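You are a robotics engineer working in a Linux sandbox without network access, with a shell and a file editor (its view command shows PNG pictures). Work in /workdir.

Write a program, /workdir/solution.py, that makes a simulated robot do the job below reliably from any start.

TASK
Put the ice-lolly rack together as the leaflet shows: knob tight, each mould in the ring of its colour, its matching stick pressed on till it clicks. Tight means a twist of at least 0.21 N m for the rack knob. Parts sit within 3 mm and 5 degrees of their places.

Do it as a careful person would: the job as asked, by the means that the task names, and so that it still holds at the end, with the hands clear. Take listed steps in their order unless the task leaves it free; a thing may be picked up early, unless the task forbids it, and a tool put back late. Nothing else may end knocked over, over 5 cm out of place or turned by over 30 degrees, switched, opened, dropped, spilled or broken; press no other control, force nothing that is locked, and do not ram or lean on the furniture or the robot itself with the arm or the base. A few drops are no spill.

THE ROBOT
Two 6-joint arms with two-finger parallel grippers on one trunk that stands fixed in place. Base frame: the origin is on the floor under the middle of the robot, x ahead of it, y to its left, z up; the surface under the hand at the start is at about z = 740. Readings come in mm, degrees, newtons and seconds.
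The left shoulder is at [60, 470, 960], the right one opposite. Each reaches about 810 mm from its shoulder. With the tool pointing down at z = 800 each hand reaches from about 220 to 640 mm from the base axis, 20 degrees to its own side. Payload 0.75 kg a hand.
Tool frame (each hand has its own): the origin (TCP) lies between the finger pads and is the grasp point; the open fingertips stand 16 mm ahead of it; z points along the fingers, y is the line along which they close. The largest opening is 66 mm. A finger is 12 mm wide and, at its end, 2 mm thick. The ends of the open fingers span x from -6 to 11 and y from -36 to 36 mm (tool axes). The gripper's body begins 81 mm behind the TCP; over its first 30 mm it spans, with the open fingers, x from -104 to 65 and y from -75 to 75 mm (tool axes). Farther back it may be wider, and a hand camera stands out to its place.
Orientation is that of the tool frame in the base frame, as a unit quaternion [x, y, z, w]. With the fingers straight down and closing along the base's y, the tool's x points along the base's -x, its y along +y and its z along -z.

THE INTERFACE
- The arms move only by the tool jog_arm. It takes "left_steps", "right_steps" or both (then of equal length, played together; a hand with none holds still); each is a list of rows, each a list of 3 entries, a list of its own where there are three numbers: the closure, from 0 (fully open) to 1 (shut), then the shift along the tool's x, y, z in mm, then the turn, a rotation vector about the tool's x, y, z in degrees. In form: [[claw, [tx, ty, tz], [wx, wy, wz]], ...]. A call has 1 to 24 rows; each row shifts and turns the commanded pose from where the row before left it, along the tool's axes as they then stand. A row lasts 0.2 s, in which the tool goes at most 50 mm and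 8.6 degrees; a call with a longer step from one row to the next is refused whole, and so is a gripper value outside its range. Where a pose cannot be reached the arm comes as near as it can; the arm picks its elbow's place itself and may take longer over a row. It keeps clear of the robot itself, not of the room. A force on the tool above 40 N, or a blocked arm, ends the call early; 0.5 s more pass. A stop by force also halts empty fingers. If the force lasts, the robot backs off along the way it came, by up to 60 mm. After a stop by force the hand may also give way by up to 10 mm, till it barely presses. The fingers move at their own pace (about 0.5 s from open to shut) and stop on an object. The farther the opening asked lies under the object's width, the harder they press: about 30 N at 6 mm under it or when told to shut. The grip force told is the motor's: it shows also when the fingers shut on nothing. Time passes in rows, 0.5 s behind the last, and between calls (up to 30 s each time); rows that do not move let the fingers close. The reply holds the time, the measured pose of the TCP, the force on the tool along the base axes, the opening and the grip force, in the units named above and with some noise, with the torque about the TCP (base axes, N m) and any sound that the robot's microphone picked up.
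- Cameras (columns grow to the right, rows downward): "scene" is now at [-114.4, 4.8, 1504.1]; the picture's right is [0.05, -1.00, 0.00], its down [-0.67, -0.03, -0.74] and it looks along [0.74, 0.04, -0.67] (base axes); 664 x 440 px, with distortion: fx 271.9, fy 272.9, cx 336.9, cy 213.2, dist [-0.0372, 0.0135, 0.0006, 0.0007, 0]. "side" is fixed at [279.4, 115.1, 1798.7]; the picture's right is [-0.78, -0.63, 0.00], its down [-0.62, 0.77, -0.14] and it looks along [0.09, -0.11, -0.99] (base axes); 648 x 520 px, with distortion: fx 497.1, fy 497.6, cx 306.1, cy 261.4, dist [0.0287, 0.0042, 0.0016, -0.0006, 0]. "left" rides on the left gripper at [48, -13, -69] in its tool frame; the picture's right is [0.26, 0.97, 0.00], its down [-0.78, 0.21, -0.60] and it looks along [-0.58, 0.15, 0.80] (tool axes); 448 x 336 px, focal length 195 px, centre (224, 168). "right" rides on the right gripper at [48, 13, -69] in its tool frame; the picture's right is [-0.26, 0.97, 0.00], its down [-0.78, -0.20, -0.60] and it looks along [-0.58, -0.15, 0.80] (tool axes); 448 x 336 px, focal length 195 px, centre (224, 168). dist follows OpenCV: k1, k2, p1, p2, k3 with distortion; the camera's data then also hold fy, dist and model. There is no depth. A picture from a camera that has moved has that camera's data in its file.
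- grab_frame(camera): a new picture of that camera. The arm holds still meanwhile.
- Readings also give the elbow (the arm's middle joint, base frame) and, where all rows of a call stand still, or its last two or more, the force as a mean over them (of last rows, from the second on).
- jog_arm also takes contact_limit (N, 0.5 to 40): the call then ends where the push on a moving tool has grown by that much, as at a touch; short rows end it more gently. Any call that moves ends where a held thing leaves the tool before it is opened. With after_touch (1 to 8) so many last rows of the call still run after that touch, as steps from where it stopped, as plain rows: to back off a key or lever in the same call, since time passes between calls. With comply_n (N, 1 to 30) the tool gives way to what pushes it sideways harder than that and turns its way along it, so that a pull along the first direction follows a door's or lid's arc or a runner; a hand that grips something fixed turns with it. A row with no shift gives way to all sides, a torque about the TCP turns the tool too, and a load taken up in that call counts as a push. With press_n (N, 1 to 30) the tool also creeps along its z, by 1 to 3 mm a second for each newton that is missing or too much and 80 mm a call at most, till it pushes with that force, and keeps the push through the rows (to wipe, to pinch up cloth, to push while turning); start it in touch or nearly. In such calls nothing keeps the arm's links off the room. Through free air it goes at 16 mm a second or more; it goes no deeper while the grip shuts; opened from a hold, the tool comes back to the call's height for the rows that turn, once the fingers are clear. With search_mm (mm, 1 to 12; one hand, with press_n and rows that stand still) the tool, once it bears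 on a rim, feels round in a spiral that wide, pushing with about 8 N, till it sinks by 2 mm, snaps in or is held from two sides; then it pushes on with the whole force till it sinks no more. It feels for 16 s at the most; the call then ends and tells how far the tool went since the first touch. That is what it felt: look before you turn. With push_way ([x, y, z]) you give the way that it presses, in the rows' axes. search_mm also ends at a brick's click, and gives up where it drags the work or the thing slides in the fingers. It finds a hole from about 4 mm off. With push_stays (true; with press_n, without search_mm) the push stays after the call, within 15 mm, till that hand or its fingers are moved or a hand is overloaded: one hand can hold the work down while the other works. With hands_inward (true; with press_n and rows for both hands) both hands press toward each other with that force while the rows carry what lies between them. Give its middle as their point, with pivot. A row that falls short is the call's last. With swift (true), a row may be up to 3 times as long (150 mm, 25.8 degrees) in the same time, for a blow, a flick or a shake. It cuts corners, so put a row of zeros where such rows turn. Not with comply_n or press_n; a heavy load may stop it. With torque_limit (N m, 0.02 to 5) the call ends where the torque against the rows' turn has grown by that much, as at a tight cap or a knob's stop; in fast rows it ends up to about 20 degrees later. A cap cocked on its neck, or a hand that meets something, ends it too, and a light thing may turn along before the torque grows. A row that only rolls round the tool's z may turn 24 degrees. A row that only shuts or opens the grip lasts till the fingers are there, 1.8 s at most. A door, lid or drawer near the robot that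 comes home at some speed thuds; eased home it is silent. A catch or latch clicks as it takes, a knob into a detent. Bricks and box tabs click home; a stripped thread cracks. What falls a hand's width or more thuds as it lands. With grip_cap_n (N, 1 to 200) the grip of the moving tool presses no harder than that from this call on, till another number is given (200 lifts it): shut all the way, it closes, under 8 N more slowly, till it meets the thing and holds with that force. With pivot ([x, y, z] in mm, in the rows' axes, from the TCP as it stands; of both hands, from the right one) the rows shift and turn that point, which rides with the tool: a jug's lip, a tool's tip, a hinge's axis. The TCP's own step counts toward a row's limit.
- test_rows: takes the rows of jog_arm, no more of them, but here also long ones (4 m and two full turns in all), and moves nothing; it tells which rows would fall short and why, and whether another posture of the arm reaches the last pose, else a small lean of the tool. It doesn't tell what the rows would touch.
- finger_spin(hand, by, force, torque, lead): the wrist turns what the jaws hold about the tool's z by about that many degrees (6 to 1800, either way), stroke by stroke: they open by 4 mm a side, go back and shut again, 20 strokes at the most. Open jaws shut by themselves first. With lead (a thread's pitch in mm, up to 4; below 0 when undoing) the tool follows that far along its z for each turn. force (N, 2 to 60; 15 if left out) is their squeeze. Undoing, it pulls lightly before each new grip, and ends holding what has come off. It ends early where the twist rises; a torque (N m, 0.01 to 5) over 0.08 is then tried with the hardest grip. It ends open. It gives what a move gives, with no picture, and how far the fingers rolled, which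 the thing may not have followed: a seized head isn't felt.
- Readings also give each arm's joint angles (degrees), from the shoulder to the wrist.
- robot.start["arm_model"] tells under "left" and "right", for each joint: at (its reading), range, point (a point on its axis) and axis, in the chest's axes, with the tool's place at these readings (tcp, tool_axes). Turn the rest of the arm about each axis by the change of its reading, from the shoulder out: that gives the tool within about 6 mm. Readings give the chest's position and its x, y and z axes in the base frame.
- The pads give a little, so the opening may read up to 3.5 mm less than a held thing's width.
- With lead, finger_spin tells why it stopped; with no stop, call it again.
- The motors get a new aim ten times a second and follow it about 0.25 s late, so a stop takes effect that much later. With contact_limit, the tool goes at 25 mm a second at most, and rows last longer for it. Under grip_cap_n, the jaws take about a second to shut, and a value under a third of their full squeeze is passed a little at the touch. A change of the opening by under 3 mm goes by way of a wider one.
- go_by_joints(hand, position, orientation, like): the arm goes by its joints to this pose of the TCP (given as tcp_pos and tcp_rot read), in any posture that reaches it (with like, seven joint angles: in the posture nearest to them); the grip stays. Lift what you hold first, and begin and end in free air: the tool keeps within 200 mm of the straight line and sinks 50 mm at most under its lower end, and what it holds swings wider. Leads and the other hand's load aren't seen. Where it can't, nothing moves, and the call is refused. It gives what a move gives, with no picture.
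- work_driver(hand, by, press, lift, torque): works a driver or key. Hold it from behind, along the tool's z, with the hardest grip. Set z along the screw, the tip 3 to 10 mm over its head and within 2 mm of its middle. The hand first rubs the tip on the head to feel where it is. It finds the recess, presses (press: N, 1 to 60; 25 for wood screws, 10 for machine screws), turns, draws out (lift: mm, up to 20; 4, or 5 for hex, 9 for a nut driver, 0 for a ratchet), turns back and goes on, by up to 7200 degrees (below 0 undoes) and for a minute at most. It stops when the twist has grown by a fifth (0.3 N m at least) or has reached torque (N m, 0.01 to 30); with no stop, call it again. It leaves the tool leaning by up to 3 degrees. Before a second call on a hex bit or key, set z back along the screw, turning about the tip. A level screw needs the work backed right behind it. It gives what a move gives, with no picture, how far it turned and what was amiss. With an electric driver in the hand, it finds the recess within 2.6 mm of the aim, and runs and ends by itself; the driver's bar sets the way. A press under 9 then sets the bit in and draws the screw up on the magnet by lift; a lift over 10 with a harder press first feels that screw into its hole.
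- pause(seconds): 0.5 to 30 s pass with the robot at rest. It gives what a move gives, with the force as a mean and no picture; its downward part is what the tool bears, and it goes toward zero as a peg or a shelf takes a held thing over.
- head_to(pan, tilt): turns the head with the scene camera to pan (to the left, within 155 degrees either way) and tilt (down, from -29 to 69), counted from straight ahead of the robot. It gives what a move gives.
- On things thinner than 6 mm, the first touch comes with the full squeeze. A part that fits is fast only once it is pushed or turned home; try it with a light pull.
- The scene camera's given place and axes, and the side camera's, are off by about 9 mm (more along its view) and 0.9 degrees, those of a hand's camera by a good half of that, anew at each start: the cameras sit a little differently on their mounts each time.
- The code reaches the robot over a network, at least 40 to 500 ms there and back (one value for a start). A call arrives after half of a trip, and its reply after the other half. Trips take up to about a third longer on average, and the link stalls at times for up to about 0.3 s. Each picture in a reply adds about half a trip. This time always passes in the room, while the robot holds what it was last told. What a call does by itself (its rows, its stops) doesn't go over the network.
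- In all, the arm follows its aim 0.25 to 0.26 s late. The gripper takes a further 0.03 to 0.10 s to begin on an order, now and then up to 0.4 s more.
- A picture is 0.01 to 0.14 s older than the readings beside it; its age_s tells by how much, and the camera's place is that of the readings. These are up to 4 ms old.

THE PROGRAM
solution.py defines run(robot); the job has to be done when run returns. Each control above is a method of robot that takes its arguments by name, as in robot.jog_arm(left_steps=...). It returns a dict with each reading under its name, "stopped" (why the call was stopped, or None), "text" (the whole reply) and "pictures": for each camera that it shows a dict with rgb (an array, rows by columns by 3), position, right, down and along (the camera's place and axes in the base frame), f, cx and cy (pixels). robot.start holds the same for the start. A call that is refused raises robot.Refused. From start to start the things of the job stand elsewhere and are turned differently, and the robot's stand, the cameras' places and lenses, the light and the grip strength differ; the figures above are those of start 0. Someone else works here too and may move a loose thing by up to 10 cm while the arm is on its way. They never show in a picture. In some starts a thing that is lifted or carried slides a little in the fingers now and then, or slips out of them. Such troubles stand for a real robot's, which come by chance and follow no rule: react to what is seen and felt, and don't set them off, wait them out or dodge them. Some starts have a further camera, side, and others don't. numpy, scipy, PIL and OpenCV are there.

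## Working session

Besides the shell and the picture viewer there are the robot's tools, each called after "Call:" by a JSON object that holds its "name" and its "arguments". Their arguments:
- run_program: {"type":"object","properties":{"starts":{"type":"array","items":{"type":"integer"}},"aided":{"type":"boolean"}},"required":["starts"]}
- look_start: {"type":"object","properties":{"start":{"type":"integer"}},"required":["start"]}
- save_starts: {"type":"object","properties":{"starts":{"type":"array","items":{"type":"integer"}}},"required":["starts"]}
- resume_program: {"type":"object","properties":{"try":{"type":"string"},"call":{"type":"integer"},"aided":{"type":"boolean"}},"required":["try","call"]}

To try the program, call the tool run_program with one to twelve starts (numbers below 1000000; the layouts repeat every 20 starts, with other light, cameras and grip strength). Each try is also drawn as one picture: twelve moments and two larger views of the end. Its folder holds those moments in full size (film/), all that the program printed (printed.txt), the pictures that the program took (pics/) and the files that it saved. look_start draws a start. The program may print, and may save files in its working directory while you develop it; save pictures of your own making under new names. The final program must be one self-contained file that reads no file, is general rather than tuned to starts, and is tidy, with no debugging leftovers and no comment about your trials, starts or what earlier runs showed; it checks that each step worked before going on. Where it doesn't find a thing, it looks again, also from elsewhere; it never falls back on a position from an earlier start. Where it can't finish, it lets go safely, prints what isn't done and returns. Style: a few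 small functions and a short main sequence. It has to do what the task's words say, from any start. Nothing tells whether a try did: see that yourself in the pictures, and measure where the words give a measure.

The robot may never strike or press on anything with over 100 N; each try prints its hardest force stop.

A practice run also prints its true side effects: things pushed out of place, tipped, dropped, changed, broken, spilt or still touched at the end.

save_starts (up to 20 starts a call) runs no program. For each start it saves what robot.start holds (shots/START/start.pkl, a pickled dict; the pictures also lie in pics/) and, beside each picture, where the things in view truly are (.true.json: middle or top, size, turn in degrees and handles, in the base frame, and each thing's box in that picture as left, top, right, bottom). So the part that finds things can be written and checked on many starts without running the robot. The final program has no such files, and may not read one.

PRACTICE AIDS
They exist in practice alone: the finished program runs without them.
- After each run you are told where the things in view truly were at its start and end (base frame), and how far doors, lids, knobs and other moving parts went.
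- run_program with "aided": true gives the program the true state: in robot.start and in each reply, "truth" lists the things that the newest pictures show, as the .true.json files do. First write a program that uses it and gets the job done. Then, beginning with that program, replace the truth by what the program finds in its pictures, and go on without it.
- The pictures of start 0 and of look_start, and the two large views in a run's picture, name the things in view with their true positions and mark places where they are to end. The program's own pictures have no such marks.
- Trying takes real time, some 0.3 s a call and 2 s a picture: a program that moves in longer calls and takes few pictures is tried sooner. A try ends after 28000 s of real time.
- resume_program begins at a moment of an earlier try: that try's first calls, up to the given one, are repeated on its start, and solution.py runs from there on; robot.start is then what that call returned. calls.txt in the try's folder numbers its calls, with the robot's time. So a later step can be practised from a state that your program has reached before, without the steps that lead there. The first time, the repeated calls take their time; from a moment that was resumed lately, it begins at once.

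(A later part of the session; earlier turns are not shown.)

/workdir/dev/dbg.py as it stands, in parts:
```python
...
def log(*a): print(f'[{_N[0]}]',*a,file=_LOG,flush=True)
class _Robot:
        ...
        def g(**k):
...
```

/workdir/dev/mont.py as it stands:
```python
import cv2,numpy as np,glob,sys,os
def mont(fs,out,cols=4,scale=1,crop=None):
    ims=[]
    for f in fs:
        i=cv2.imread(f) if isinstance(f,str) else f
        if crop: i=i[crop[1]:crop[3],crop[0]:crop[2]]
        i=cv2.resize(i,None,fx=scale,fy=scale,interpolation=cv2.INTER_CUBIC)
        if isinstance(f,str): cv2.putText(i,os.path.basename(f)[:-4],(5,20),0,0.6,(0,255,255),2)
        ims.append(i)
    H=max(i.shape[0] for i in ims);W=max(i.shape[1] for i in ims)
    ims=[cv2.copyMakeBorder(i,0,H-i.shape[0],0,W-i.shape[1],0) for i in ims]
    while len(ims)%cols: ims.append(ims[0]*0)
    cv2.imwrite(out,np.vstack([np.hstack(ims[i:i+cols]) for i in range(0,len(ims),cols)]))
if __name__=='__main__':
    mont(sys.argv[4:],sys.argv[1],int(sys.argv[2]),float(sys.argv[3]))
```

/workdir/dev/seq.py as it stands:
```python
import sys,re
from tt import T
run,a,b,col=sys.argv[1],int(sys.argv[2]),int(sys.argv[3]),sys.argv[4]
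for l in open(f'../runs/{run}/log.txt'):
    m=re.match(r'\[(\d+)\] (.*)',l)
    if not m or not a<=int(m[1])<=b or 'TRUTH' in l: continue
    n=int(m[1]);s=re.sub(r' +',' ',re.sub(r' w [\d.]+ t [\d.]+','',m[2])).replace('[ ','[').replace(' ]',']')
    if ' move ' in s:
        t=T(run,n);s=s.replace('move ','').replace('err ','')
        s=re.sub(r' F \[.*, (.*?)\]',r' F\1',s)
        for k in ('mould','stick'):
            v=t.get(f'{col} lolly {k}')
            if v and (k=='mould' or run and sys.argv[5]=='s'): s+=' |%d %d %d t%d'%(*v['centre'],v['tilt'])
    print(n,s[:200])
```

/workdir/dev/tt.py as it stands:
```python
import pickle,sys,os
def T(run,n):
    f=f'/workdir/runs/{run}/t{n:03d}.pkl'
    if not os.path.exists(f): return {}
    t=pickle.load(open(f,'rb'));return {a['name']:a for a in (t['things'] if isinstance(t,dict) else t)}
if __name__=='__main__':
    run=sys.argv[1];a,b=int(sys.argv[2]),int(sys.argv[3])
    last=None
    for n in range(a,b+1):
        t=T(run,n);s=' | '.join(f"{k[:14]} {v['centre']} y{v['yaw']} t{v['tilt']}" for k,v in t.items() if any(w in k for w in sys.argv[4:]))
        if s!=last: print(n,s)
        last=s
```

```bash
cd /workdir/dev; python3 seq.py 024_start24 461 527 purple s | grep -v ROCK | cut -c1-200
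```

```text
461 fit plate 0.91 d[0.9 -0.7 0.3] at[299.3 -21. 795.][0. 0. -4.1];
461 === STEP fit_stick purple
462 r [289.6 -37.1 930.] [-0.2 0.5 -0.8] [-0.1 0.1 -0.2] F-7.7 |340 -91 793 t0 |504 -256 807 t0
464 fit purple stick 0.56 d[8.6 -10.1 0.1] at[498.1 -253.7 852.][-0. -0. 57.3];
465 r [498.1 -253.7 909.5] [-0.3 0.1 0.1] [0. 0.3 -0.1] F4.5 |340 -91 793 t0 |504 -256 807 t0
466 fit purple stick 0.67 d[-0.2 -1. 0.2] at[497.2 -254.9 852.][-0. -0. 57.3];
467 r [497.2 -254.9 874.5] [-0. 1.6 1.2] [0.2 0.1 0.4] F5.6 |340 -91 793 t0 |504 -256 807 t0
468 fit purple stick 0.80 d[0.1 -0.3 -0.6] at[496.8 -255.4 852.][-0. -0. 57.3];
469 r [496.8 -255.4 853.5] [-0.5 1. 0.6] [0.2 -0. 0.2] F5.7 |340 -91 793 t0 |504 -256 807 t0
470 r [496.8 -255.4 839.5] [-1.2 0.1 -1.] [0. -0.1 0.3] F5.9 |340 -91 793 t0 |504 -256 807 t0
471 r grip 0 11.9 21.0 [495.8 -255.8 838.]
472 r [495.8 -255.8 893.] [1. 0.1 0.2] [0.1 0.2 -0.] F-8.3 |340 -91 793 t0 |505 -255 862 t0
473 fit purple stick* 0.77 d[-0.4 0.3 -0.1] at[-5.7 0. -12.7][-19.6 -0.4 -53.8];
474 r [496.9 -256. 970.] [1. 0.9 0.4] [-0. 0.1 0.2] F-7.8 |340 -91 793 t0 |506 -255 940 t0
475 r [332.6 -90.8 968.6] [0.8 -0.1 1.1] [-0. -0. -0.1] F-2.1 |340 -91 793 t0 |342 -90 939 t0
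476 fit purple stick* 0.80 d[-0.1 -0.1 -0.1] at[-5.5 0. -12.6][-19.3 -0.4 -54.]; plate 0.93 d[-0.9 -0.4 -0.] at[296.3 -21.2 795.][0. 0. -4.5];
477 r [332.3 -91.1 926.8] [0.9 0.9 2.1] [0. -0.2 -0.3] F5.1 |340 -91 793 t0 |341 -90 898 t0
478 fit purple stick* 0.79 d[-0.1 -0.1 -0.1] at[-5.4 0. -12.6][-19.1 -0.4 -54.]; plate 0.95 d[-0.3 0.1 0.2] at[296.3 -21. 795.][0. 0. -4.6];
479 r [332.3 -90.9 912.8] [0.2 1.1 0.9] [0.1 -0. -0.1] F5.6 |340 -91 793 t0 |340 -89 883 t1
480 fit purple stick* 0.75 d[-0.1 -0.1 0.] at[-5.3 0. -12.6][-19. -0.4 -54.1]; plate 0.94 d[-0.3 -0.2 0.1] at[296. -20.5 795.][0. 0. -4.6]; purple mould 0.61 d[0. -0.6 0.1] at[332.9 -90.2 834.][-0. -0
481 r [332.3 -90.8 894.8] [-1.1 0.6 1.1] [0.1 0.1 0.1] F5.5 |340 -91 793 t0 |339 -90 865 t1
482 fit purple stick* 0.73 d[-0. -0.1 0.] at[-5.3 0. -12.7][-18.9 -0.4 -54.1]; plate 0.93 d[0.2 -0.1 -0.1] at[296.1 -20.5 795.][0. 0. -4.6]; purple mould 0.51 d[0.1 -0.1 -0.] at[332.9 -90.2 834.][-0. 
483 r [331.9 -91.2 889.7] [-0.3 0.7 -0.2] [0. 0.1 -0.] F5.4 |340 -91 793 t0 |339 -91 859 t1
484 r [331.9 -91.2 883.5] [-1.1 -0. 0.7] [0.1 0. -0.2] F5.2 |340 -91 793 t0 |338 -91 854 t1
485 r [331.9 -91.2 878.2] [-0.5 0.5 1.] [0.4 -0.2 -0.2] F6.1 |340 -91 793 t0 |339 -91 849 t1
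486 r [331.9 -91.2 873.2] push3 [-0.3 0.9 -0.8] [-0.1 -0.3 0.] F8.9 |340 -91 793 t0 |339 -90 842 t1
487 r [331.9 -91.2 866.4] push3 [-0.6 0.7 -1.3] [0.2 -0.1 0.2] F11.1 |340 -91 793 t0 |339 -91 835 t1
488 r [331.9 -91.2 859.1] push3 [0.4 2.1 4.2] [0.5 -0.6 0.1] F17.9 |340 -90 793 t1 |340 -89 833 t2
489 r [331.9 -91.2 857.3] push6 [0.2 2. 5.5] [0.4 -0.5 0.1] F20.7 |340 -91 793 t0 |340 -90 833 t2
490 r [331.9 -91.2 856.8] push9 [-0.1 2.2 5.8] [0.5 -0.5 0.2] F24.8 |340 -91 793 t0 |339 -90 833 t2
491 fit purple stick* 0.58 d[-0.1 0.1 0.4] at[-5.4 0.1 -13.][-19.1 -0.1 -54.];
491 PRESS purple stick False h 6.0
492 r [336. -90.8 861.3] push3 [3.5 1.1 1.9] [0. -0.7 0.1] F6.0 |340 -91 794 t5 |343 -90 833 t7
493 r [334.9 -88.3 861.3] push3 [1. 3. 1.6] [0.5 -0.4 0.1] F6.1 |339 -90 793 t3 |341 -88 833 t7
494 r [332.5 -87.2 861.3] push3 [0.2 4.9 0.8] [0.6 0.2 0.2] F16.4 |339 -90 793 t2 |340 -86 833 t7
495 r [330. -88.3 861.2] push3 [-0.6 3.8 -0.] [0.4 0.1 0.4] F13.5 |338 -91 793 t0 |338 -87 832 t6
496 r [328.9 -90.8 861.2] push3 [0.4 3.7 -0.5] [0.3 -0.1 0.5] F12.4 |339 -91 793 t1 |338 -89 832 t5
497 r [330. -93.3 861.1] push3 [1.5 3.3 -0.1] [0. -0.6 0.7] F11.0 |339 -91 793 t2 |340 -90 833 t3
498 r [332.5 -94.3 861.2] push3 [4. 0.8 0.8] [-0.2 -0.3 0.3] F3.9 |339 -91 794 t6 |342 -92 833 t5
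499 r [334.9 -93.3 861.2] push3 [4. -0.5 0.8] [-0. -0.7 0.4] F4.0 |339 -91 794 t8 |343 -92 833 t7
500 r [332.5 -90.8 856.4] push3 [1.8 2.9 4.9] [0.8 -0.5 -0.] F9.5 |339 -90 793 t3 |341 -88 833 t4
501 r [332.5 -90.8 856.4] push6 [1.5 3. 4.7] [0.7 -0.6 0.1] F20.0 |339 -90 793 t2 |340 -88 833 t4
502 r [332.5 -90.8 856.4] push9 [1.3 2.8 4.6] [0.6 -0.5 0.1] F21.6 |339 -90 793 t2 |340 -89 833 t4
503 fit purple stick* 0.54 d[-0.2 0.1 -0.2] at[-5.9 0.3 -14.7][-19.4 0.1 -53.9];
503 PRESS purple stick False h 6.1
504 r [336.9 -90.7 859.4] push3 [4.4 -0.1 1.8] [-0.1 -0.8 0.1] F5.4 |340 -91 794 t7 |345 -91 833 t8
505 r [335.6 -87.7 859.4] push3 [2.1 2.9 1.2] [0.4 -0.2 0.3] F5.6 |339 -90 794 t4 |342 -87 833 t7
506 r [332.6 -86.5 859.4] push3 [-0.5 4.4 0.3] [0.4 0.1 0.5] F14.4 |339 -90 793 t2 |339 -86 832 t7
507 r [329.6 -87.7 859.4] push3 [-1. 4.6 -0.1] [0.3 0.2 -0.] F14.9 |339 -90 793 t1 |338 -86 832 t7
508 r [328.4 -90.7 859.3] push3 [-0.8 3.7 0.2] [0.1 -0.1 0.3] F13.9 |339 -91 793 t1 |338 -88 832 t6
509 r [329.6 -93.7 859.3] push3 [2.5 1.5 1.] [-0.1 -0.5 0.6] F14.0 |340 -91 793 t3 |341 -91 833 t1
510 r [332.6 -95. 859.3] push3 [4.5 0.4 1.6] [-0.1 -0.8 0.2] F7.7 |339 -90 794 t7 |343 -92 834 t7
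511 r [335.6 -93.7 859.3] push3 [6.1 -0.5 1.7] [0.2 -1. 0.2] F6.2 |339 -90 794 t9 |346 -92 834 t9
512 r [332.6 -90.7 854.9] push3 [2. 3.9 5.9] [0.7 -0.6 0.1] F9.6 |339 -89 793 t3 |341 -88 833 t5
513 r [332.6 -90.7 854.8] push6 [2. 4.1 5.6] [0.7 -0.6 0.3] F24.4 |339 -89 793 t3 |341 -88 833 t5
514 r [332.6 -90.7 854.7] push9 [1.9 3.2 5.6] [0.8 -0.7 0.2] F24.7 |339 -90 793 t3 |341 -88 833 t5
515 fit purple stick* 0.61 d[-0.2 1.1 0.5] at[-8.7 1.2 -14.1][-24.8 1.5 -51.6];
515 PRESS purple stick False h 5.8
516 r [336.3 -91.9 858.8] push3 [4.8 -0.3 1.9] [-0.2 -1.1 0.3] F14.3 |340 -91 794 t8 |345 -91 833 t8
517 r [335. -89. 859.] push3 [2.3 1.8 1.4] [0.3 -0.2 0.3] F5.3 |339 -91 794 t5 |343 -89 833 t7
518 r [332.1 -87.8 858.9] push3 [-1. 3.7 0.9] [0.8 0.2 0.2] F11.9 |339 -90 793 t1 |339 -86 832 t6
519 r [329.2 -89. 858.8] push3 [-1.9 4.2 0.9] [0.6 0.4 0.1] F14.8 |339 -90 793 t2 |338 -86 833 t6
520 r [328. -91.9 858.6] push3 [-0.5 3.1 1.] [0.2 -0.2 0.1] F13.6 |339 -91 793 t2 |339 -88 832 t4
521 r [329.2 -94.8 858.4] push3 [2.6 0.7 1.8] [-0.3 -1. 0.9] F12.6 |340 -91 793 t3 |341 -91 833 t2
522 r [332.1 -96.1 858.4] push3 [4.8 -0.5 2.6] [-0.2 -1. 0.4] F7.5 |339 -90 794 t8 |344 -92 834 t8
523 r [335. -94.9 858.6] push3 [5.6 -1.9 2.7] [0.1 -1.1 -0.1] F5.7 |339 -90 794 t10 |346 -93 834 t10
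524 r [332.1 -91.9 855.2] push3 [2. 2.4 6.] [0.6 -0.4 0.2] F11.0 |339 -89 794 t4 |342 -88 833 t5
525 r [332.1 -91.9 855.2] push6 [2. 2.9 5.7] [0.4 -0.6 0.3] F22.4 |339 -89 794 t3 |342 -88 833 t5
526 r [332.1 -91.9 854.9] push9 [1.9 2.8 5.8] [0.6 -0.7 0.3] F24.6 |339 -89 794 t3 |342 -88 833 t5
527 fit purple stick* 0.58 d[0.1 -0.1 -0.1] at[-8.7 1.1 -14.][-25.2 1.6 -51.5];
527 PRESS purple stick False h 6.4
527 TROUBLE Trouble('the purple stick does not click')
```

```bash
cd /workdir/runs/024_start24; python3 ../../dev/mont.py /tmp/m.png 3 0.8 o481_0.jpg o483_0.jpg o491_0.jpg o527_0.jpg o582_0.jpg o637_0.jpg o670_0.jpg o699_0.jpg o703_1.jpg 2>&1 | tail -1
```

```text
(no output)
```

View /tmp/m.png

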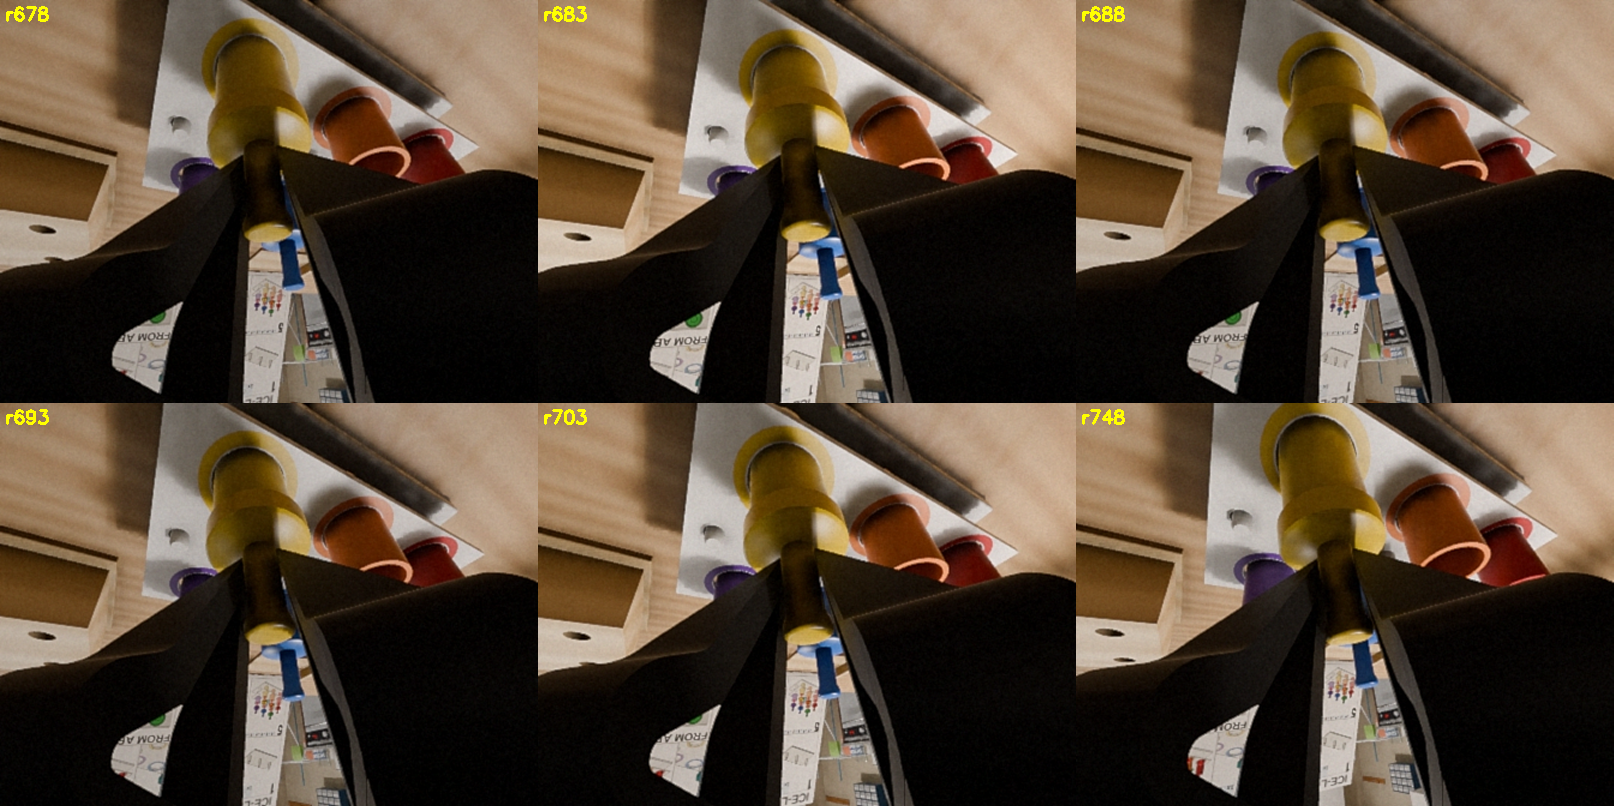

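```bash
cd /workdir/runs/024_start24; grep " fit " log.txt | awk -F'[][]' '$2>=532 && $2<=703' | cut -c1-130 | grep "stick"; F=""; for n in 527 536 582 591 637 646 656 670 699; do F="$F $(ls o${n}_*.jpg 2>/dev/null | tail -1)"; done; echo $F; python3 ../../dev/mont.py /tmp/m2.png 3 0.8 $F; cd ..; grep -c "PRESS.*True" 024_*/log.txt | cut -d: -f2 | tr '\n' ' '; grep -c "heard.*snap" 024_*/log.txt | cut -d: -f2 | tr '\n' ' '; grep -h "grab_frame" 024_*/log.txt | head
```

```text
[537] fit purple stick 0.65 d[-0.9  4.1  3.2] at[333.2 -88.1 877.3][-0.4  2.4 57.2];
[539] fit purple stick 0.73 d[-0.1  0.3 -0.3] at[333.2 -88.1 877.2][-0.3  2.5 57.2];
[546] fit purple stick* 0.64 d[-0.4 -0.1  0.3] at[ -8.4   1.3 -11.2][-26.5   1.9 -50.8];
[558] fit purple stick* 0.66 d[-0.1 -0.5 -0.1] at[ -8.7   1.  -13.2][-27.    1.7 -50.5];
[570] fit purple stick* 0.66 d[-0.  -0.1  0.3] at[ -8.8   1.  -13.5][-27.5   1.9 -50.2];
[582] fit purple stick* 0.61 d[-1.4 -0.8 -1.1] at[-11.7   1.2 -11.7][-34.9   1.6 -45.4];
[592] fit purple stick 0.49 d[2.3 1.6 0.6] at[335.  -91.5 875. ][ 0.8 -1.3 57.3];
[594] fit purple stick 0.43 d[-0.   0.3  0.2] at[335.  -91.4 875. ][ 0.8 -1.1 57.3];
[601] fit purple stick* 0.69 d[-0.7  0.4  0.4] at[ -6.4   1.2 -15.6][-20.3   0.8 -53.6];
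[613] fit purple stick* 0.59 d[0.  0.3 0.2] at[ -6.6   1.4 -15.6][-20.6   1.1 -53.5];
[625] fit purple stick* 0.64 d[0.  0.2 0.1] at[ -6.8   1.5 -15.7][-20.9   1.2 -53.3];
[637] fit purple stick* 0.64 d[ 0.2  0.  -0.1] at[ -6.9   1.4 -15.6][-21.    1.1 -53.3];
[647] fit purple stick 0.61 d[2.9 3.8 4.2] at[334.3 -91.9 878.1][ 2.7  1.2 57.2];
[649] fit purple stick 0.67 d[ 0.7  0.6 -0.8] at[334.5 -91.6 877.4][ 3.6  1.9 57.2];
[656] fit purple stick* 0.69 d[-1.1  0.  -0.5] at[ -6.7   1.1 -11.5][-27.    0.6 -50.6];
[670] fit purple stick* 0.62 d[0.8 0.1 0.2] at[ -9.2   0.6 -10.7][-33.1   1.  -46.8];
[677] fit purple stick* 0.37 d[0.1 0.  0.3] at[ -9.4   0.6 -10.9][-33.5   0.7 -46.5];
[684] fit purple stick* 0.46 d[ 0.2 -0.2 -0.2] at[-10.    0.3 -12.6][-33.9   0.5 -46.2];
[692] fit purple stick* 0.55 d[-2.1 -0.7 -1.5] at[-12.4   1.1 -11.5][-39.7   1.6 -41.3];
[699] fit purple stick* 0.49 d[-3.4 -1.  -2.6] at[-12.7   2.4 -11.5][-43.1   3.8 -37.6];
[703] fit purple stick 0.84 d[-13.   -9.2   2.9] at[335.6 -91.1 873.6][ 6.7  6.5 56.5];
o527_0.jpg o582_0.jpg o637_0.jpg o656_0.jpg o670_0.jpg o699_0.jpg
6 6 6 6 6 6 6 6 6 6 6 6 6 6 6 5 6 6 6 6 6 6 6 6 
```

View /tmp/m2.png

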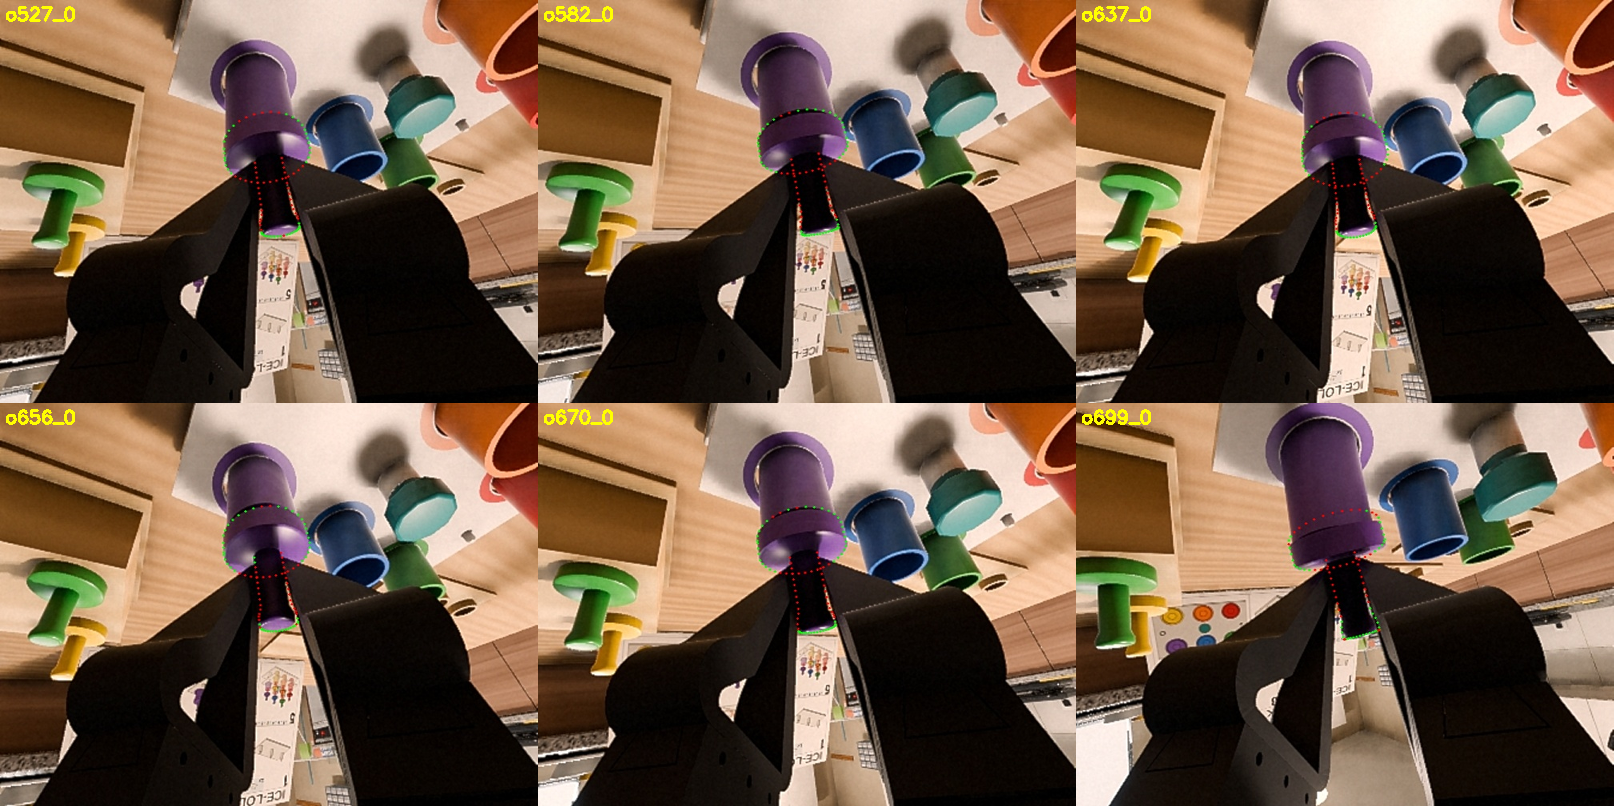

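```bash
cd /workdir/dev; grep -n "=== STEP fit_mould orange\|TROUBLE" ../runs/024_start36/log.txt | cut -d: -f2; a=$(grep "=== STEP fit_mould orange" ../runs/024_start36/log.txt | head -1 | tr -d '[' | cut -d']' -f1); python3 seq.py 024_start36 $((a+12)) $((a+62)) orange m | cut -c1-185
```

```text
[346] === STEP fit_mould orange
[521] TROUBLE Trouble('the orange mould does not go into its place')
[542] === STEP fit_mould orange
358 fit orange mould* 0.80 d[-0.2 0.2 -0.2] at[-3.7 -0.4 -12.4][-19.8 -0.3 -53.8];
359 l [417.1 303.8 920.] [0.6 1. 1.] [-0.3 0. 0.] F-8.6 |430 305 893 t0
360 l [267.7 -27.1 916.1] [0.2 -0.6 -1.3] [0.3 -0.1 0.1] F-2.6 |281 -27 887 t0
361 l [267.7 -27.1 886.1] [-1.7 0.4 -0.6] [0.3 0.2 -0.] F5.0 |280 -26 857 t0
362 fit orange mould* 0.68 d[0.1 0.1 -0.1] at[-3.7 -0.3 -12.4][-19.9 -0.2 -53.7]; plate 0.74 d[0.2 -0.3 -0.2] at[308.9 -27.4 795.1][0. -0. -0.8];
363 l [267.7 -27.1 879.2] [-1.3 1. -0.6] [-0.1 0.1 -0.] F4.9 |280 -26 850 t0
364 l [267.7 -27.1 873.2] [-0.3 -0.4 0.2] [-0. -0.1 -0.1] F0.9 |281 -27 845 t0
365 fit orange mould* 0.60 d[0.2 -0. -0.1] at[-3.8 -0.3 -12.3][-19.8 -0.2 -53.8]; plate 0.76 d[0.1 0.1 -0.] at[308.9 -27.4 795.1][0. -0. -0.8];
366 l [267.6 -27.1 867.2] [-2.7 -0.1 -1.4] [-0. 0.4 -0.2] F4.8 |279 -26 837 t0
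367 l [267.6 -27.1 859.7] [-0.3 0.4 -1.1] [0.2 0.3 -0.1] F3.6 |281 -26 830 t0
368 l [267.6 -27.1 852.6] [-0.2 0.7 -1.3] [0.2 0.2 0.] F4.9 |281 -26 823 t0
369 l [267.6 -27.1 845.3] [0.4 0.3 -1.7] [0. 0.1 0.] F4.0 |282 -26 815 t0
370 l [267.6 -27.1 837.7] [0.8 0.7 -1.3] [-0.1 -0.2 0.2] F4.5 |282 -26 808 t0
371 l [267.6 -27.1 830.4] [0.7 -1.6 3.9] [-0.5 -0.2 -0.3] F7.3 |282 -28 806 t0
371 SINK orange mould h 13.1 CAUGHT
372 l [267.6 -27.1 843.3] [-0.3 -0.5 2.1] [-0.2 0.1 -0.3] F-7.9 |281 -27 817 t0
373 fit orange mould* 0.62 d[-0.2 0.1 0.1] at[-3.6 -0.3 -12.4][-20.1 -0.1 -53.7]; plate 0.65 d[0.1 0.2 0.2] at[308.9 -27.5 795.1][0. -0. -0.8];
374 l [267.5 -26.9 839.7] [-0.8 0.4 -0.7] [-0.1 0.2 -0.1] F5.0 |281 -26 811 t0
375 l [267.5 -26.9 833.] [0.4 -0.6 1.2] [-0.3 -0.1 0.] F4.5 |282 -27 806 t1
376 l [267.5 -26.9 828.1] [0.2 -0.7 5.7] [-0.5 -0.4 -0.1] F9.5 |282 -27 806 t1
376 SINK orange mould h 12.7 CAUGHT
377 l [267.9 -27.2 842.8] [-2.1 0.2 0.9] [-0.3 0.1 -0.2] F-8.7 |280 -26 815 t0
378 fit orange mould* 0.69 d[-0. 0. 0.] at[-3.6 -0.3 -12.5][-19.8 0. -53.8]; plate 0.65 d[-0. 0.1 0.] at[308.9 -27.5 795.1][0. -0. -0.8];
379 l [267.9 -27.8 837.5] [-0.2 0.1 -1.2] [0.3 -0. 0.] F1.4 |282 -26 808 t1
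380 l [267.9 -27.8 830.3] [0.1 -1.5 3.7] [-0.1 0. 0.1] F10.2 |282 -28 806 t0
380 SINK orange mould h 12.9 CAUGHT
381 l [267.9 -27.2 843.] [-1.2 -0.6 0.1] [-0.3 0.2 -0.2] F-5.3 |281 -27 815 t0
382 fit orange mould* 0.68 d[0. 0. 0.] at[-3.6 -0.3 -12.5][-19.8 0.1 -53.8]; plate 0.66 d[-0.1 -0.2 0.] at[308.9 -27.5 795.1][0. -0. -0.8];
383 l [268.3 -26.6 836.9] [-0.1 -0.1 -0.7] [-0.1 0.1 -0.2] F3.6 |282 -26 808 t0
384 l [268.3 -26.6 830.2] [-0.2 -1.2 3.8] [-0.4 -0.4 -0.1] F11.6 |282 -27 806 t1
384 SINK orange mould h 12.8 CAUGHT
385 l [267.8 -27.2 842.9] [-0.5 0.8 1.7] [-0.4 0.2 -0.4] F-6.8 |281 -26 816 t0
386 fit orange mould* 0.71 d[-0.1 0.1 0.1] at[-3.6 -0.3 -12.6][-20.1 0.1 -53.7]; plate 0.67 d[-0. 0.2 -0.2] at[308.9 -27.5 795.1][0. -0. -0.8];
387 l [267.1 -27.5 838.6] [0.6 -0.4 -0.5] [-0.1 0. 0.1] F1.8 |282 -27 809 t1
388 l [267.1 -27.5 832.1] [0.2 -1.5 2.3] [-0.2 0. 0.1] F7.8 |282 -28 806 t1
389 l [267.1 -27.5 828.4] [0.6 -1.8 5.8] [-0.4 -0.3 0.2] F15.0 |282 -28 806 t1
389 SINK orange mould h 13.1 CAUGHT
390 l [268. -27.3 843.1] [-0.4 -0.5 0.5] [-0.1 0.3 -0.2] F-7.8 |281 -27 815 t0
391 fit orange mould* 0.67 d[-0. 0. 0.1] at[-3.6 -0.3 -12.7][-20.3 0.3 -53.6]; plate 0.63 d[0. 0. 0.1] at[308.9 -27.5 795.1][0. -0. -0.8];
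392 l [268.9 -27.9 837.4] [-0.5 1. -0.5] [0. 0.3 0.1] F4.2 |282 -26 808 t0
393 l [268.9 -27.9 830.9] [-0.7 -0.4 3.3] [-0.4 0.2 0.3] F7.2 |282 -28 806 t0
394 l [268.9 -27.9 828.2] [-0.7 -1. 5.9] [-0.5 0.1 0.1] F10.9 |282 -28 806 t1
394 SINK orange mould h 13.1 CAUGHT
395 l [268.1 -27.3 843.] [-0.4 -1.1 1.2] [-0.1 0.1 -0.3] F-8.7 |282 -28 816 t0
396 fit orange mould* 0.65 d[-0. 0. 0.] at[-3.5 -0.3 -12.7][-20.5 0.2 -53.5]; plate 0.67 d[-0.2 -0.1 0.] at[308.9 -27.5 795.1][0. -0. -0.8];
397 l [267.8 -26.3 838.2] [0.4 -0. -1.3] [-0.1 -0.2 0.] F4.2 |282 -26 809 t1
398 l [267.8 -26.3 830.9] [-0.3 -0.9 3.2] [-0.2 -0. -0.1] F8.2 |282 -27 806 t1
399 l [267.8 -26.3 828.1] [0. -1.3 5.9] [-0.4 -0.2 -0.3] F15.0 |282 -27 806 t1
399 SINK orange mould h 13.1 CAUGHT
400 l [268.1 -27.4 843.] [-0.9 -0.3 0.8] [-0. 0.2 -0.4] F-7.8 |281 -27 815 t0
401 fit orange mould* 0.67 d[0. -0. -0.] at[-3.6 -0.3 -12.7][-20.4 0.2 -53.6]; plate 0.67 d[0.1 0. 0.1] at[308.9 -27.5 795.1][0. -0. -0.8];
402 l [267.5 -28.4 837.8] [0.6 0.4 -0.7] [-0.1 0. 0.4] F2.6 |282 -27 809 t1
403 l [267.5 -28.4 831.1] [0.4 -0.5 2.8] [-0.3 -0.1 -0.3] F6.4 |282 -28 806 t1
404 l [267.5 -28.4 827.9] [0.6 -0.5 6.] [-0.3 0. -0.3] F8.9 |282 -28 806 t1
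404 SINK orange mould h 12.9 CAUGHT
405 l [268. -27.4 842.9] [-0.1 0.2 0.5] [-0. 0.1 -0.2] F-7.9 |282 -27 815 t0
406 fit orange mould* 0.64 d[-0. 0. 0.1] at[-3.5 -0.3 -12.8][-20.6 0.4 -53.5]; plate 0.66 d[-0. -0.2 -0.1] at[308.9 -27.5 795.1][0. -0. -0.8];
407 l [269.3 -27. 837.2] [-1.2 0.3 -0.6] [0. 0.2 0.2] F5.0 |282 -26 808 t1
408 l [269.3 -27. 830.7] [-1.3 -0.7 3.1] [-0.2 0. 0.1] F9.5 |282 -27 806 t1
```

```bash
cd /workdir/dev; cat > j13.py <<'E'
import re,sys,numpy as np
from tt import T
run,a,b,col=sys.argv[1],int(sys.argv[2]),int(sys.argv[3]),sys.argv[4]
L=[l for l in open(f'../runs/{run}/log.txt') if a<=int(l[1:l.index(']')])<=b]
mv=[]
for l in L:
    m=re.search(r'^\[(\d+)\] l move \[(.*?)\] +err \[(.*?)\] \[(.*?)\]',l)
    if m: mv.append((int(m[1]),*[np.array(m[k].split(),float) for k in (2,3,4)]))
    if 'SINK' in l:
        # last free position
        fr=[v for v in mv if v[2][2]<0.5 and v[1][2]>828][-1];n,g,e,r=fr;t=T(run,n)[col+' lolly mould']
        n2,g2,e2,r2=mv[-1];t2=T(run,n2)[col+' lolly mould']
        print(n,'goal',g[:2],'free',np.round(g+e,1),t['centre'],t['tilt'],t['yaw'],'| end',np.round((g2+e2)[:2],1),t2['centre'],l.split('mould')[1].strip())
E
python3 j13.py 024_start36 360 580 orange
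```

```text
370 goal [267.6 -27.1] free [268.4 -26.4 836.4] [282.0, -26.0, 808.0] 0 -177.0 | end [268.3 -28.7] [282.0, -28.0, 806.0] h 13.1 CAUGHT
374 goal [267.5 -26.9] free [266.7 -26.5 839. ] [281.0, -26.0, 811.0] 0 -178.0 | end [267.7 -27.6] [282.0, -27.0, 806.0] h 12.7 CAUGHT
379 goal [267.9 -27.8] free [267.7 -27.7 836.3] [282.0, -26.0, 808.0] 1 -177.0 | end [268.  -29.3] [282.0, -28.0, 806.0] h 12.9 CAUGHT
383 goal [268.3 -26.6] free [268.2 -26.7 836.2] [282.0, -26.0, 808.0] 0 -178.0 | end [268.1 -27.8] [282.0, -27.0, 806.0] h 12.8 CAUGHT
387 goal [267.1 -27.5] free [267.7 -27.9 838.1] [282.0, -27.0, 809.0] 1 -177.0 | end [267.7 -29.3] [282.0, -28.0, 806.0] h 13.1 CAUGHT
392 goal [268.9 -27.9] free [268.4 -26.9 836.9] [282.0, -26.0, 808.0] 0 -177.0 | end [268.2 -28.9] [282.0, -28.0, 806.0] h 13.1 CAUGHT
397 goal [267.8 -26.3] free [268.2 -26.3 836.9] [282.0, -26.0, 809.0] 1 -177.0 | end [267.8 -27.6] [282.0, -27.0, 806.0] h 13.1 CAUGHT
402 goal [267.5 -28.4] free [268.1 -28.  837.1] [282.0, -27.0, 809.0] 1 -177.0 | end [268.1 -28.9] [282.0, -28.0, 806.0] h 12.9 CAUGHT
407 goal [269.3 -27. ] free [268.1 -26.7 836.6] [282.0, -26.0, 808.0] 1 -177.0 | end [268.  -27.8] [282.0, -27.0, 806.0] h 12.8 CAUGHT
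412 goal [266.9 -26.8] free [267.2 -26.5 838.8] [282.0, -25.0, 811.0] 1 -177.0 | end [267.8 -27.9] [282.0, -27.0, 806.0] h 12.7 CAUGHT
412 goal [266.9 -26.8] free [267.2 -26.5 838.8] [282.0, -25.0, 811.0] 1 -177.0 | end [268.6 -29.5] [283.0, -28.0, 806.0] h 13.0 CAUGHT
423 goal [268.2 -25.8] free [267.8 -25.5 834.6] [282.0, -25.0, 806.0] 1 -177.0 | end [267.6 -26.9] [282.0, -26.0, 806.0] h 12.8 CAUGHT
427 goal [266.4 -28. ] free [267.2 -27.5 836.7] [282.0, -27.0, 808.0] 1 -177.0 | end [268.1 -29.4] [283.0, -28.0, 806.0] h 12.9 CAUGHT
427 goal [266.4 -28. ] free [267.2 -27.5 836.7] [282.0, -27.0, 808.0] 1 -177.0 | end [268.5 -29. ] [283.0, -28.0, 806.0] h 13.4 CAUGHT
437 goal [266.6 -25.7] free [266.5 -25.7 834.3] [281.0, -25.0, 806.0] 1 -176.0 | end [267.4 -27.6] [282.0, -27.0, 806.0] h 13.1 CAUGHT
441 goal [267.2 -28.9] free [266.3 -28.7 838.8] [281.0, -28.0, 811.0] 0 -177.0 | end [267.6 -29.5] [282.0, -28.0, 806.0] h 13.2 CAUGHT
446 goal [268.9 -26. ] free [267.9 -26.4 837.5] [283.0, -26.0, 810.0] 0 -177.0 | end [267.7 -27.8] [283.0, -27.0, 806.0] h 12.6 CAUGHT
446 goal [268.9 -26. ] free [267.9 -26.4 837.5] [283.0, -26.0, 810.0] 0 -177.0 | end [266.8 -27.8] [282.0, -27.0, 806.0] h 12.8 CAUGHT
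456 goal [268.8 -28.5] free [267.8 -28.7 836.3] [282.0, -28.0, 808.0] 0 -177.0 | end [267.9 -29.5] [283.0, -29.0, 806.0] h 13.1 CAUGHT
460 goal [267.3 -25. ] free [265.7 -25.4 836.6] [281.0, -25.0, 809.0] 0 -176.0 | end [267.6 -26.3] [282.0, -26.0, 806.0] h 13.0 CAUGHT
460 goal [267.3 -25. ] free [265.7 -25.4 836.6] [281.0, -25.0, 809.0] 0 -176.0 | end [267.4 -28.8] [282.0, -28.0, 806.0] h 12.9 CAUGHT
471 goal [269.8 -26.9] free [267.3 -27.1 833.6] [282.0, -27.0, 806.0] 1 -176.0 | end [267.3 -27.8] [282.0, -27.0, 806.0] h 12.8 CAUGHT
473 goal [267.7 -27.1] free [267.1 -28.3 842.6] [282.0, -28.0, 815.0] 1 -176.0 | end [267.3 -27.6] [282.0, -27.0, 806.0] h 12.7 CAUGHT
473 goal [267.7 -27.1] free [267.1 -28.3 842.6] [282.0, -28.0, 815.0] 1 -176.0 | end [268.2 -29.3] [283.0, -29.0, 806.0] h 13.1 CAUGHT
485 goal [268.7 -25.1] free [267.7 -25.5 836.6] [283.0, -25.0, 809.0] 1 -175.0 | end [267.5 -27.4] [283.0, -27.0, 806.0] h 12.7 CAUGHT
490 goal [265.4 -27.6] free [266.6 -26.8 835.5] [282.0, -27.0, 808.0] 1 -175.0 | end [266.8 -27.7] [282.0, -27.0, 806.0] h 12.9 CAUGHT
494 goal [269.4 -27.8] free [267.2 -27.8 835.7] [283.0, -28.0, 808.0] 1 -175.0 | end [267.3 -28.8] [283.0, -29.0, 806.0] h 13.1 CAUGHT
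496 goal [267.4 -26.8] free [266.6 -27.5 842.6] [282.0, -28.0, 815.0] 1 -176.0 | end [267.  -25.8] [282.0, -26.0, 806.0] h 13.2 CAUGHT
503 goal [266.5 -29. ] free [267.2 -26.4 834.6] [282.0, -26.0, 807.0] 1 -175.0 | end [267.1 -28.8] [283.0, -29.0, 806.0] h 13.2 CAUGHT
507 goal [269.5 -25.7] free [267.  -25.9 837.4] [283.0, -26.0, 810.0] 1 -175.0 | end [267.2 -27.5] [283.0, -28.0, 806.0] h 13.0 CAUGHT
512 goal [265.  -26.2] free [266.7 -25.2 837.2] [282.0, -25.0, 810.0] 1 -175.0 | end [266.4 -27.1] [282.0, -28.0, 806.0] h 13.1 CAUGHT
515 goal [267.4 -26.8] free [267.3 -26.  842.5] [283.0, -27.0, 815.0] 0 -175.0 | end [267.9 -29.3] [283.0, -29.0, 806.0] h 13.5 CAUGHT
520 goal [267.4 -26.7] free [267.1 -25.8 842.9] [282.0, -26.0, 815.0] 1 -175.0 | end [417.  304.3] [432.0, 305.0, 801.0] h 12.0 CAUGHT
566 goal [265.3 -24.8] free [264.6 -25.5 836.4] [281.0, -27.0, 808.0] 0 -145.0 | end [265.5 -26.6] [282.0, -28.0, 806.0] h 12.4 CAUGHT
571 goal [264.7 -24.5] free [265.3 -24.9 837.7] [281.0, -26.0, 810.0] 1 -145.0 | end [265.6 -26. ] [282.0, -27.0, 796.0] h 3.0
```

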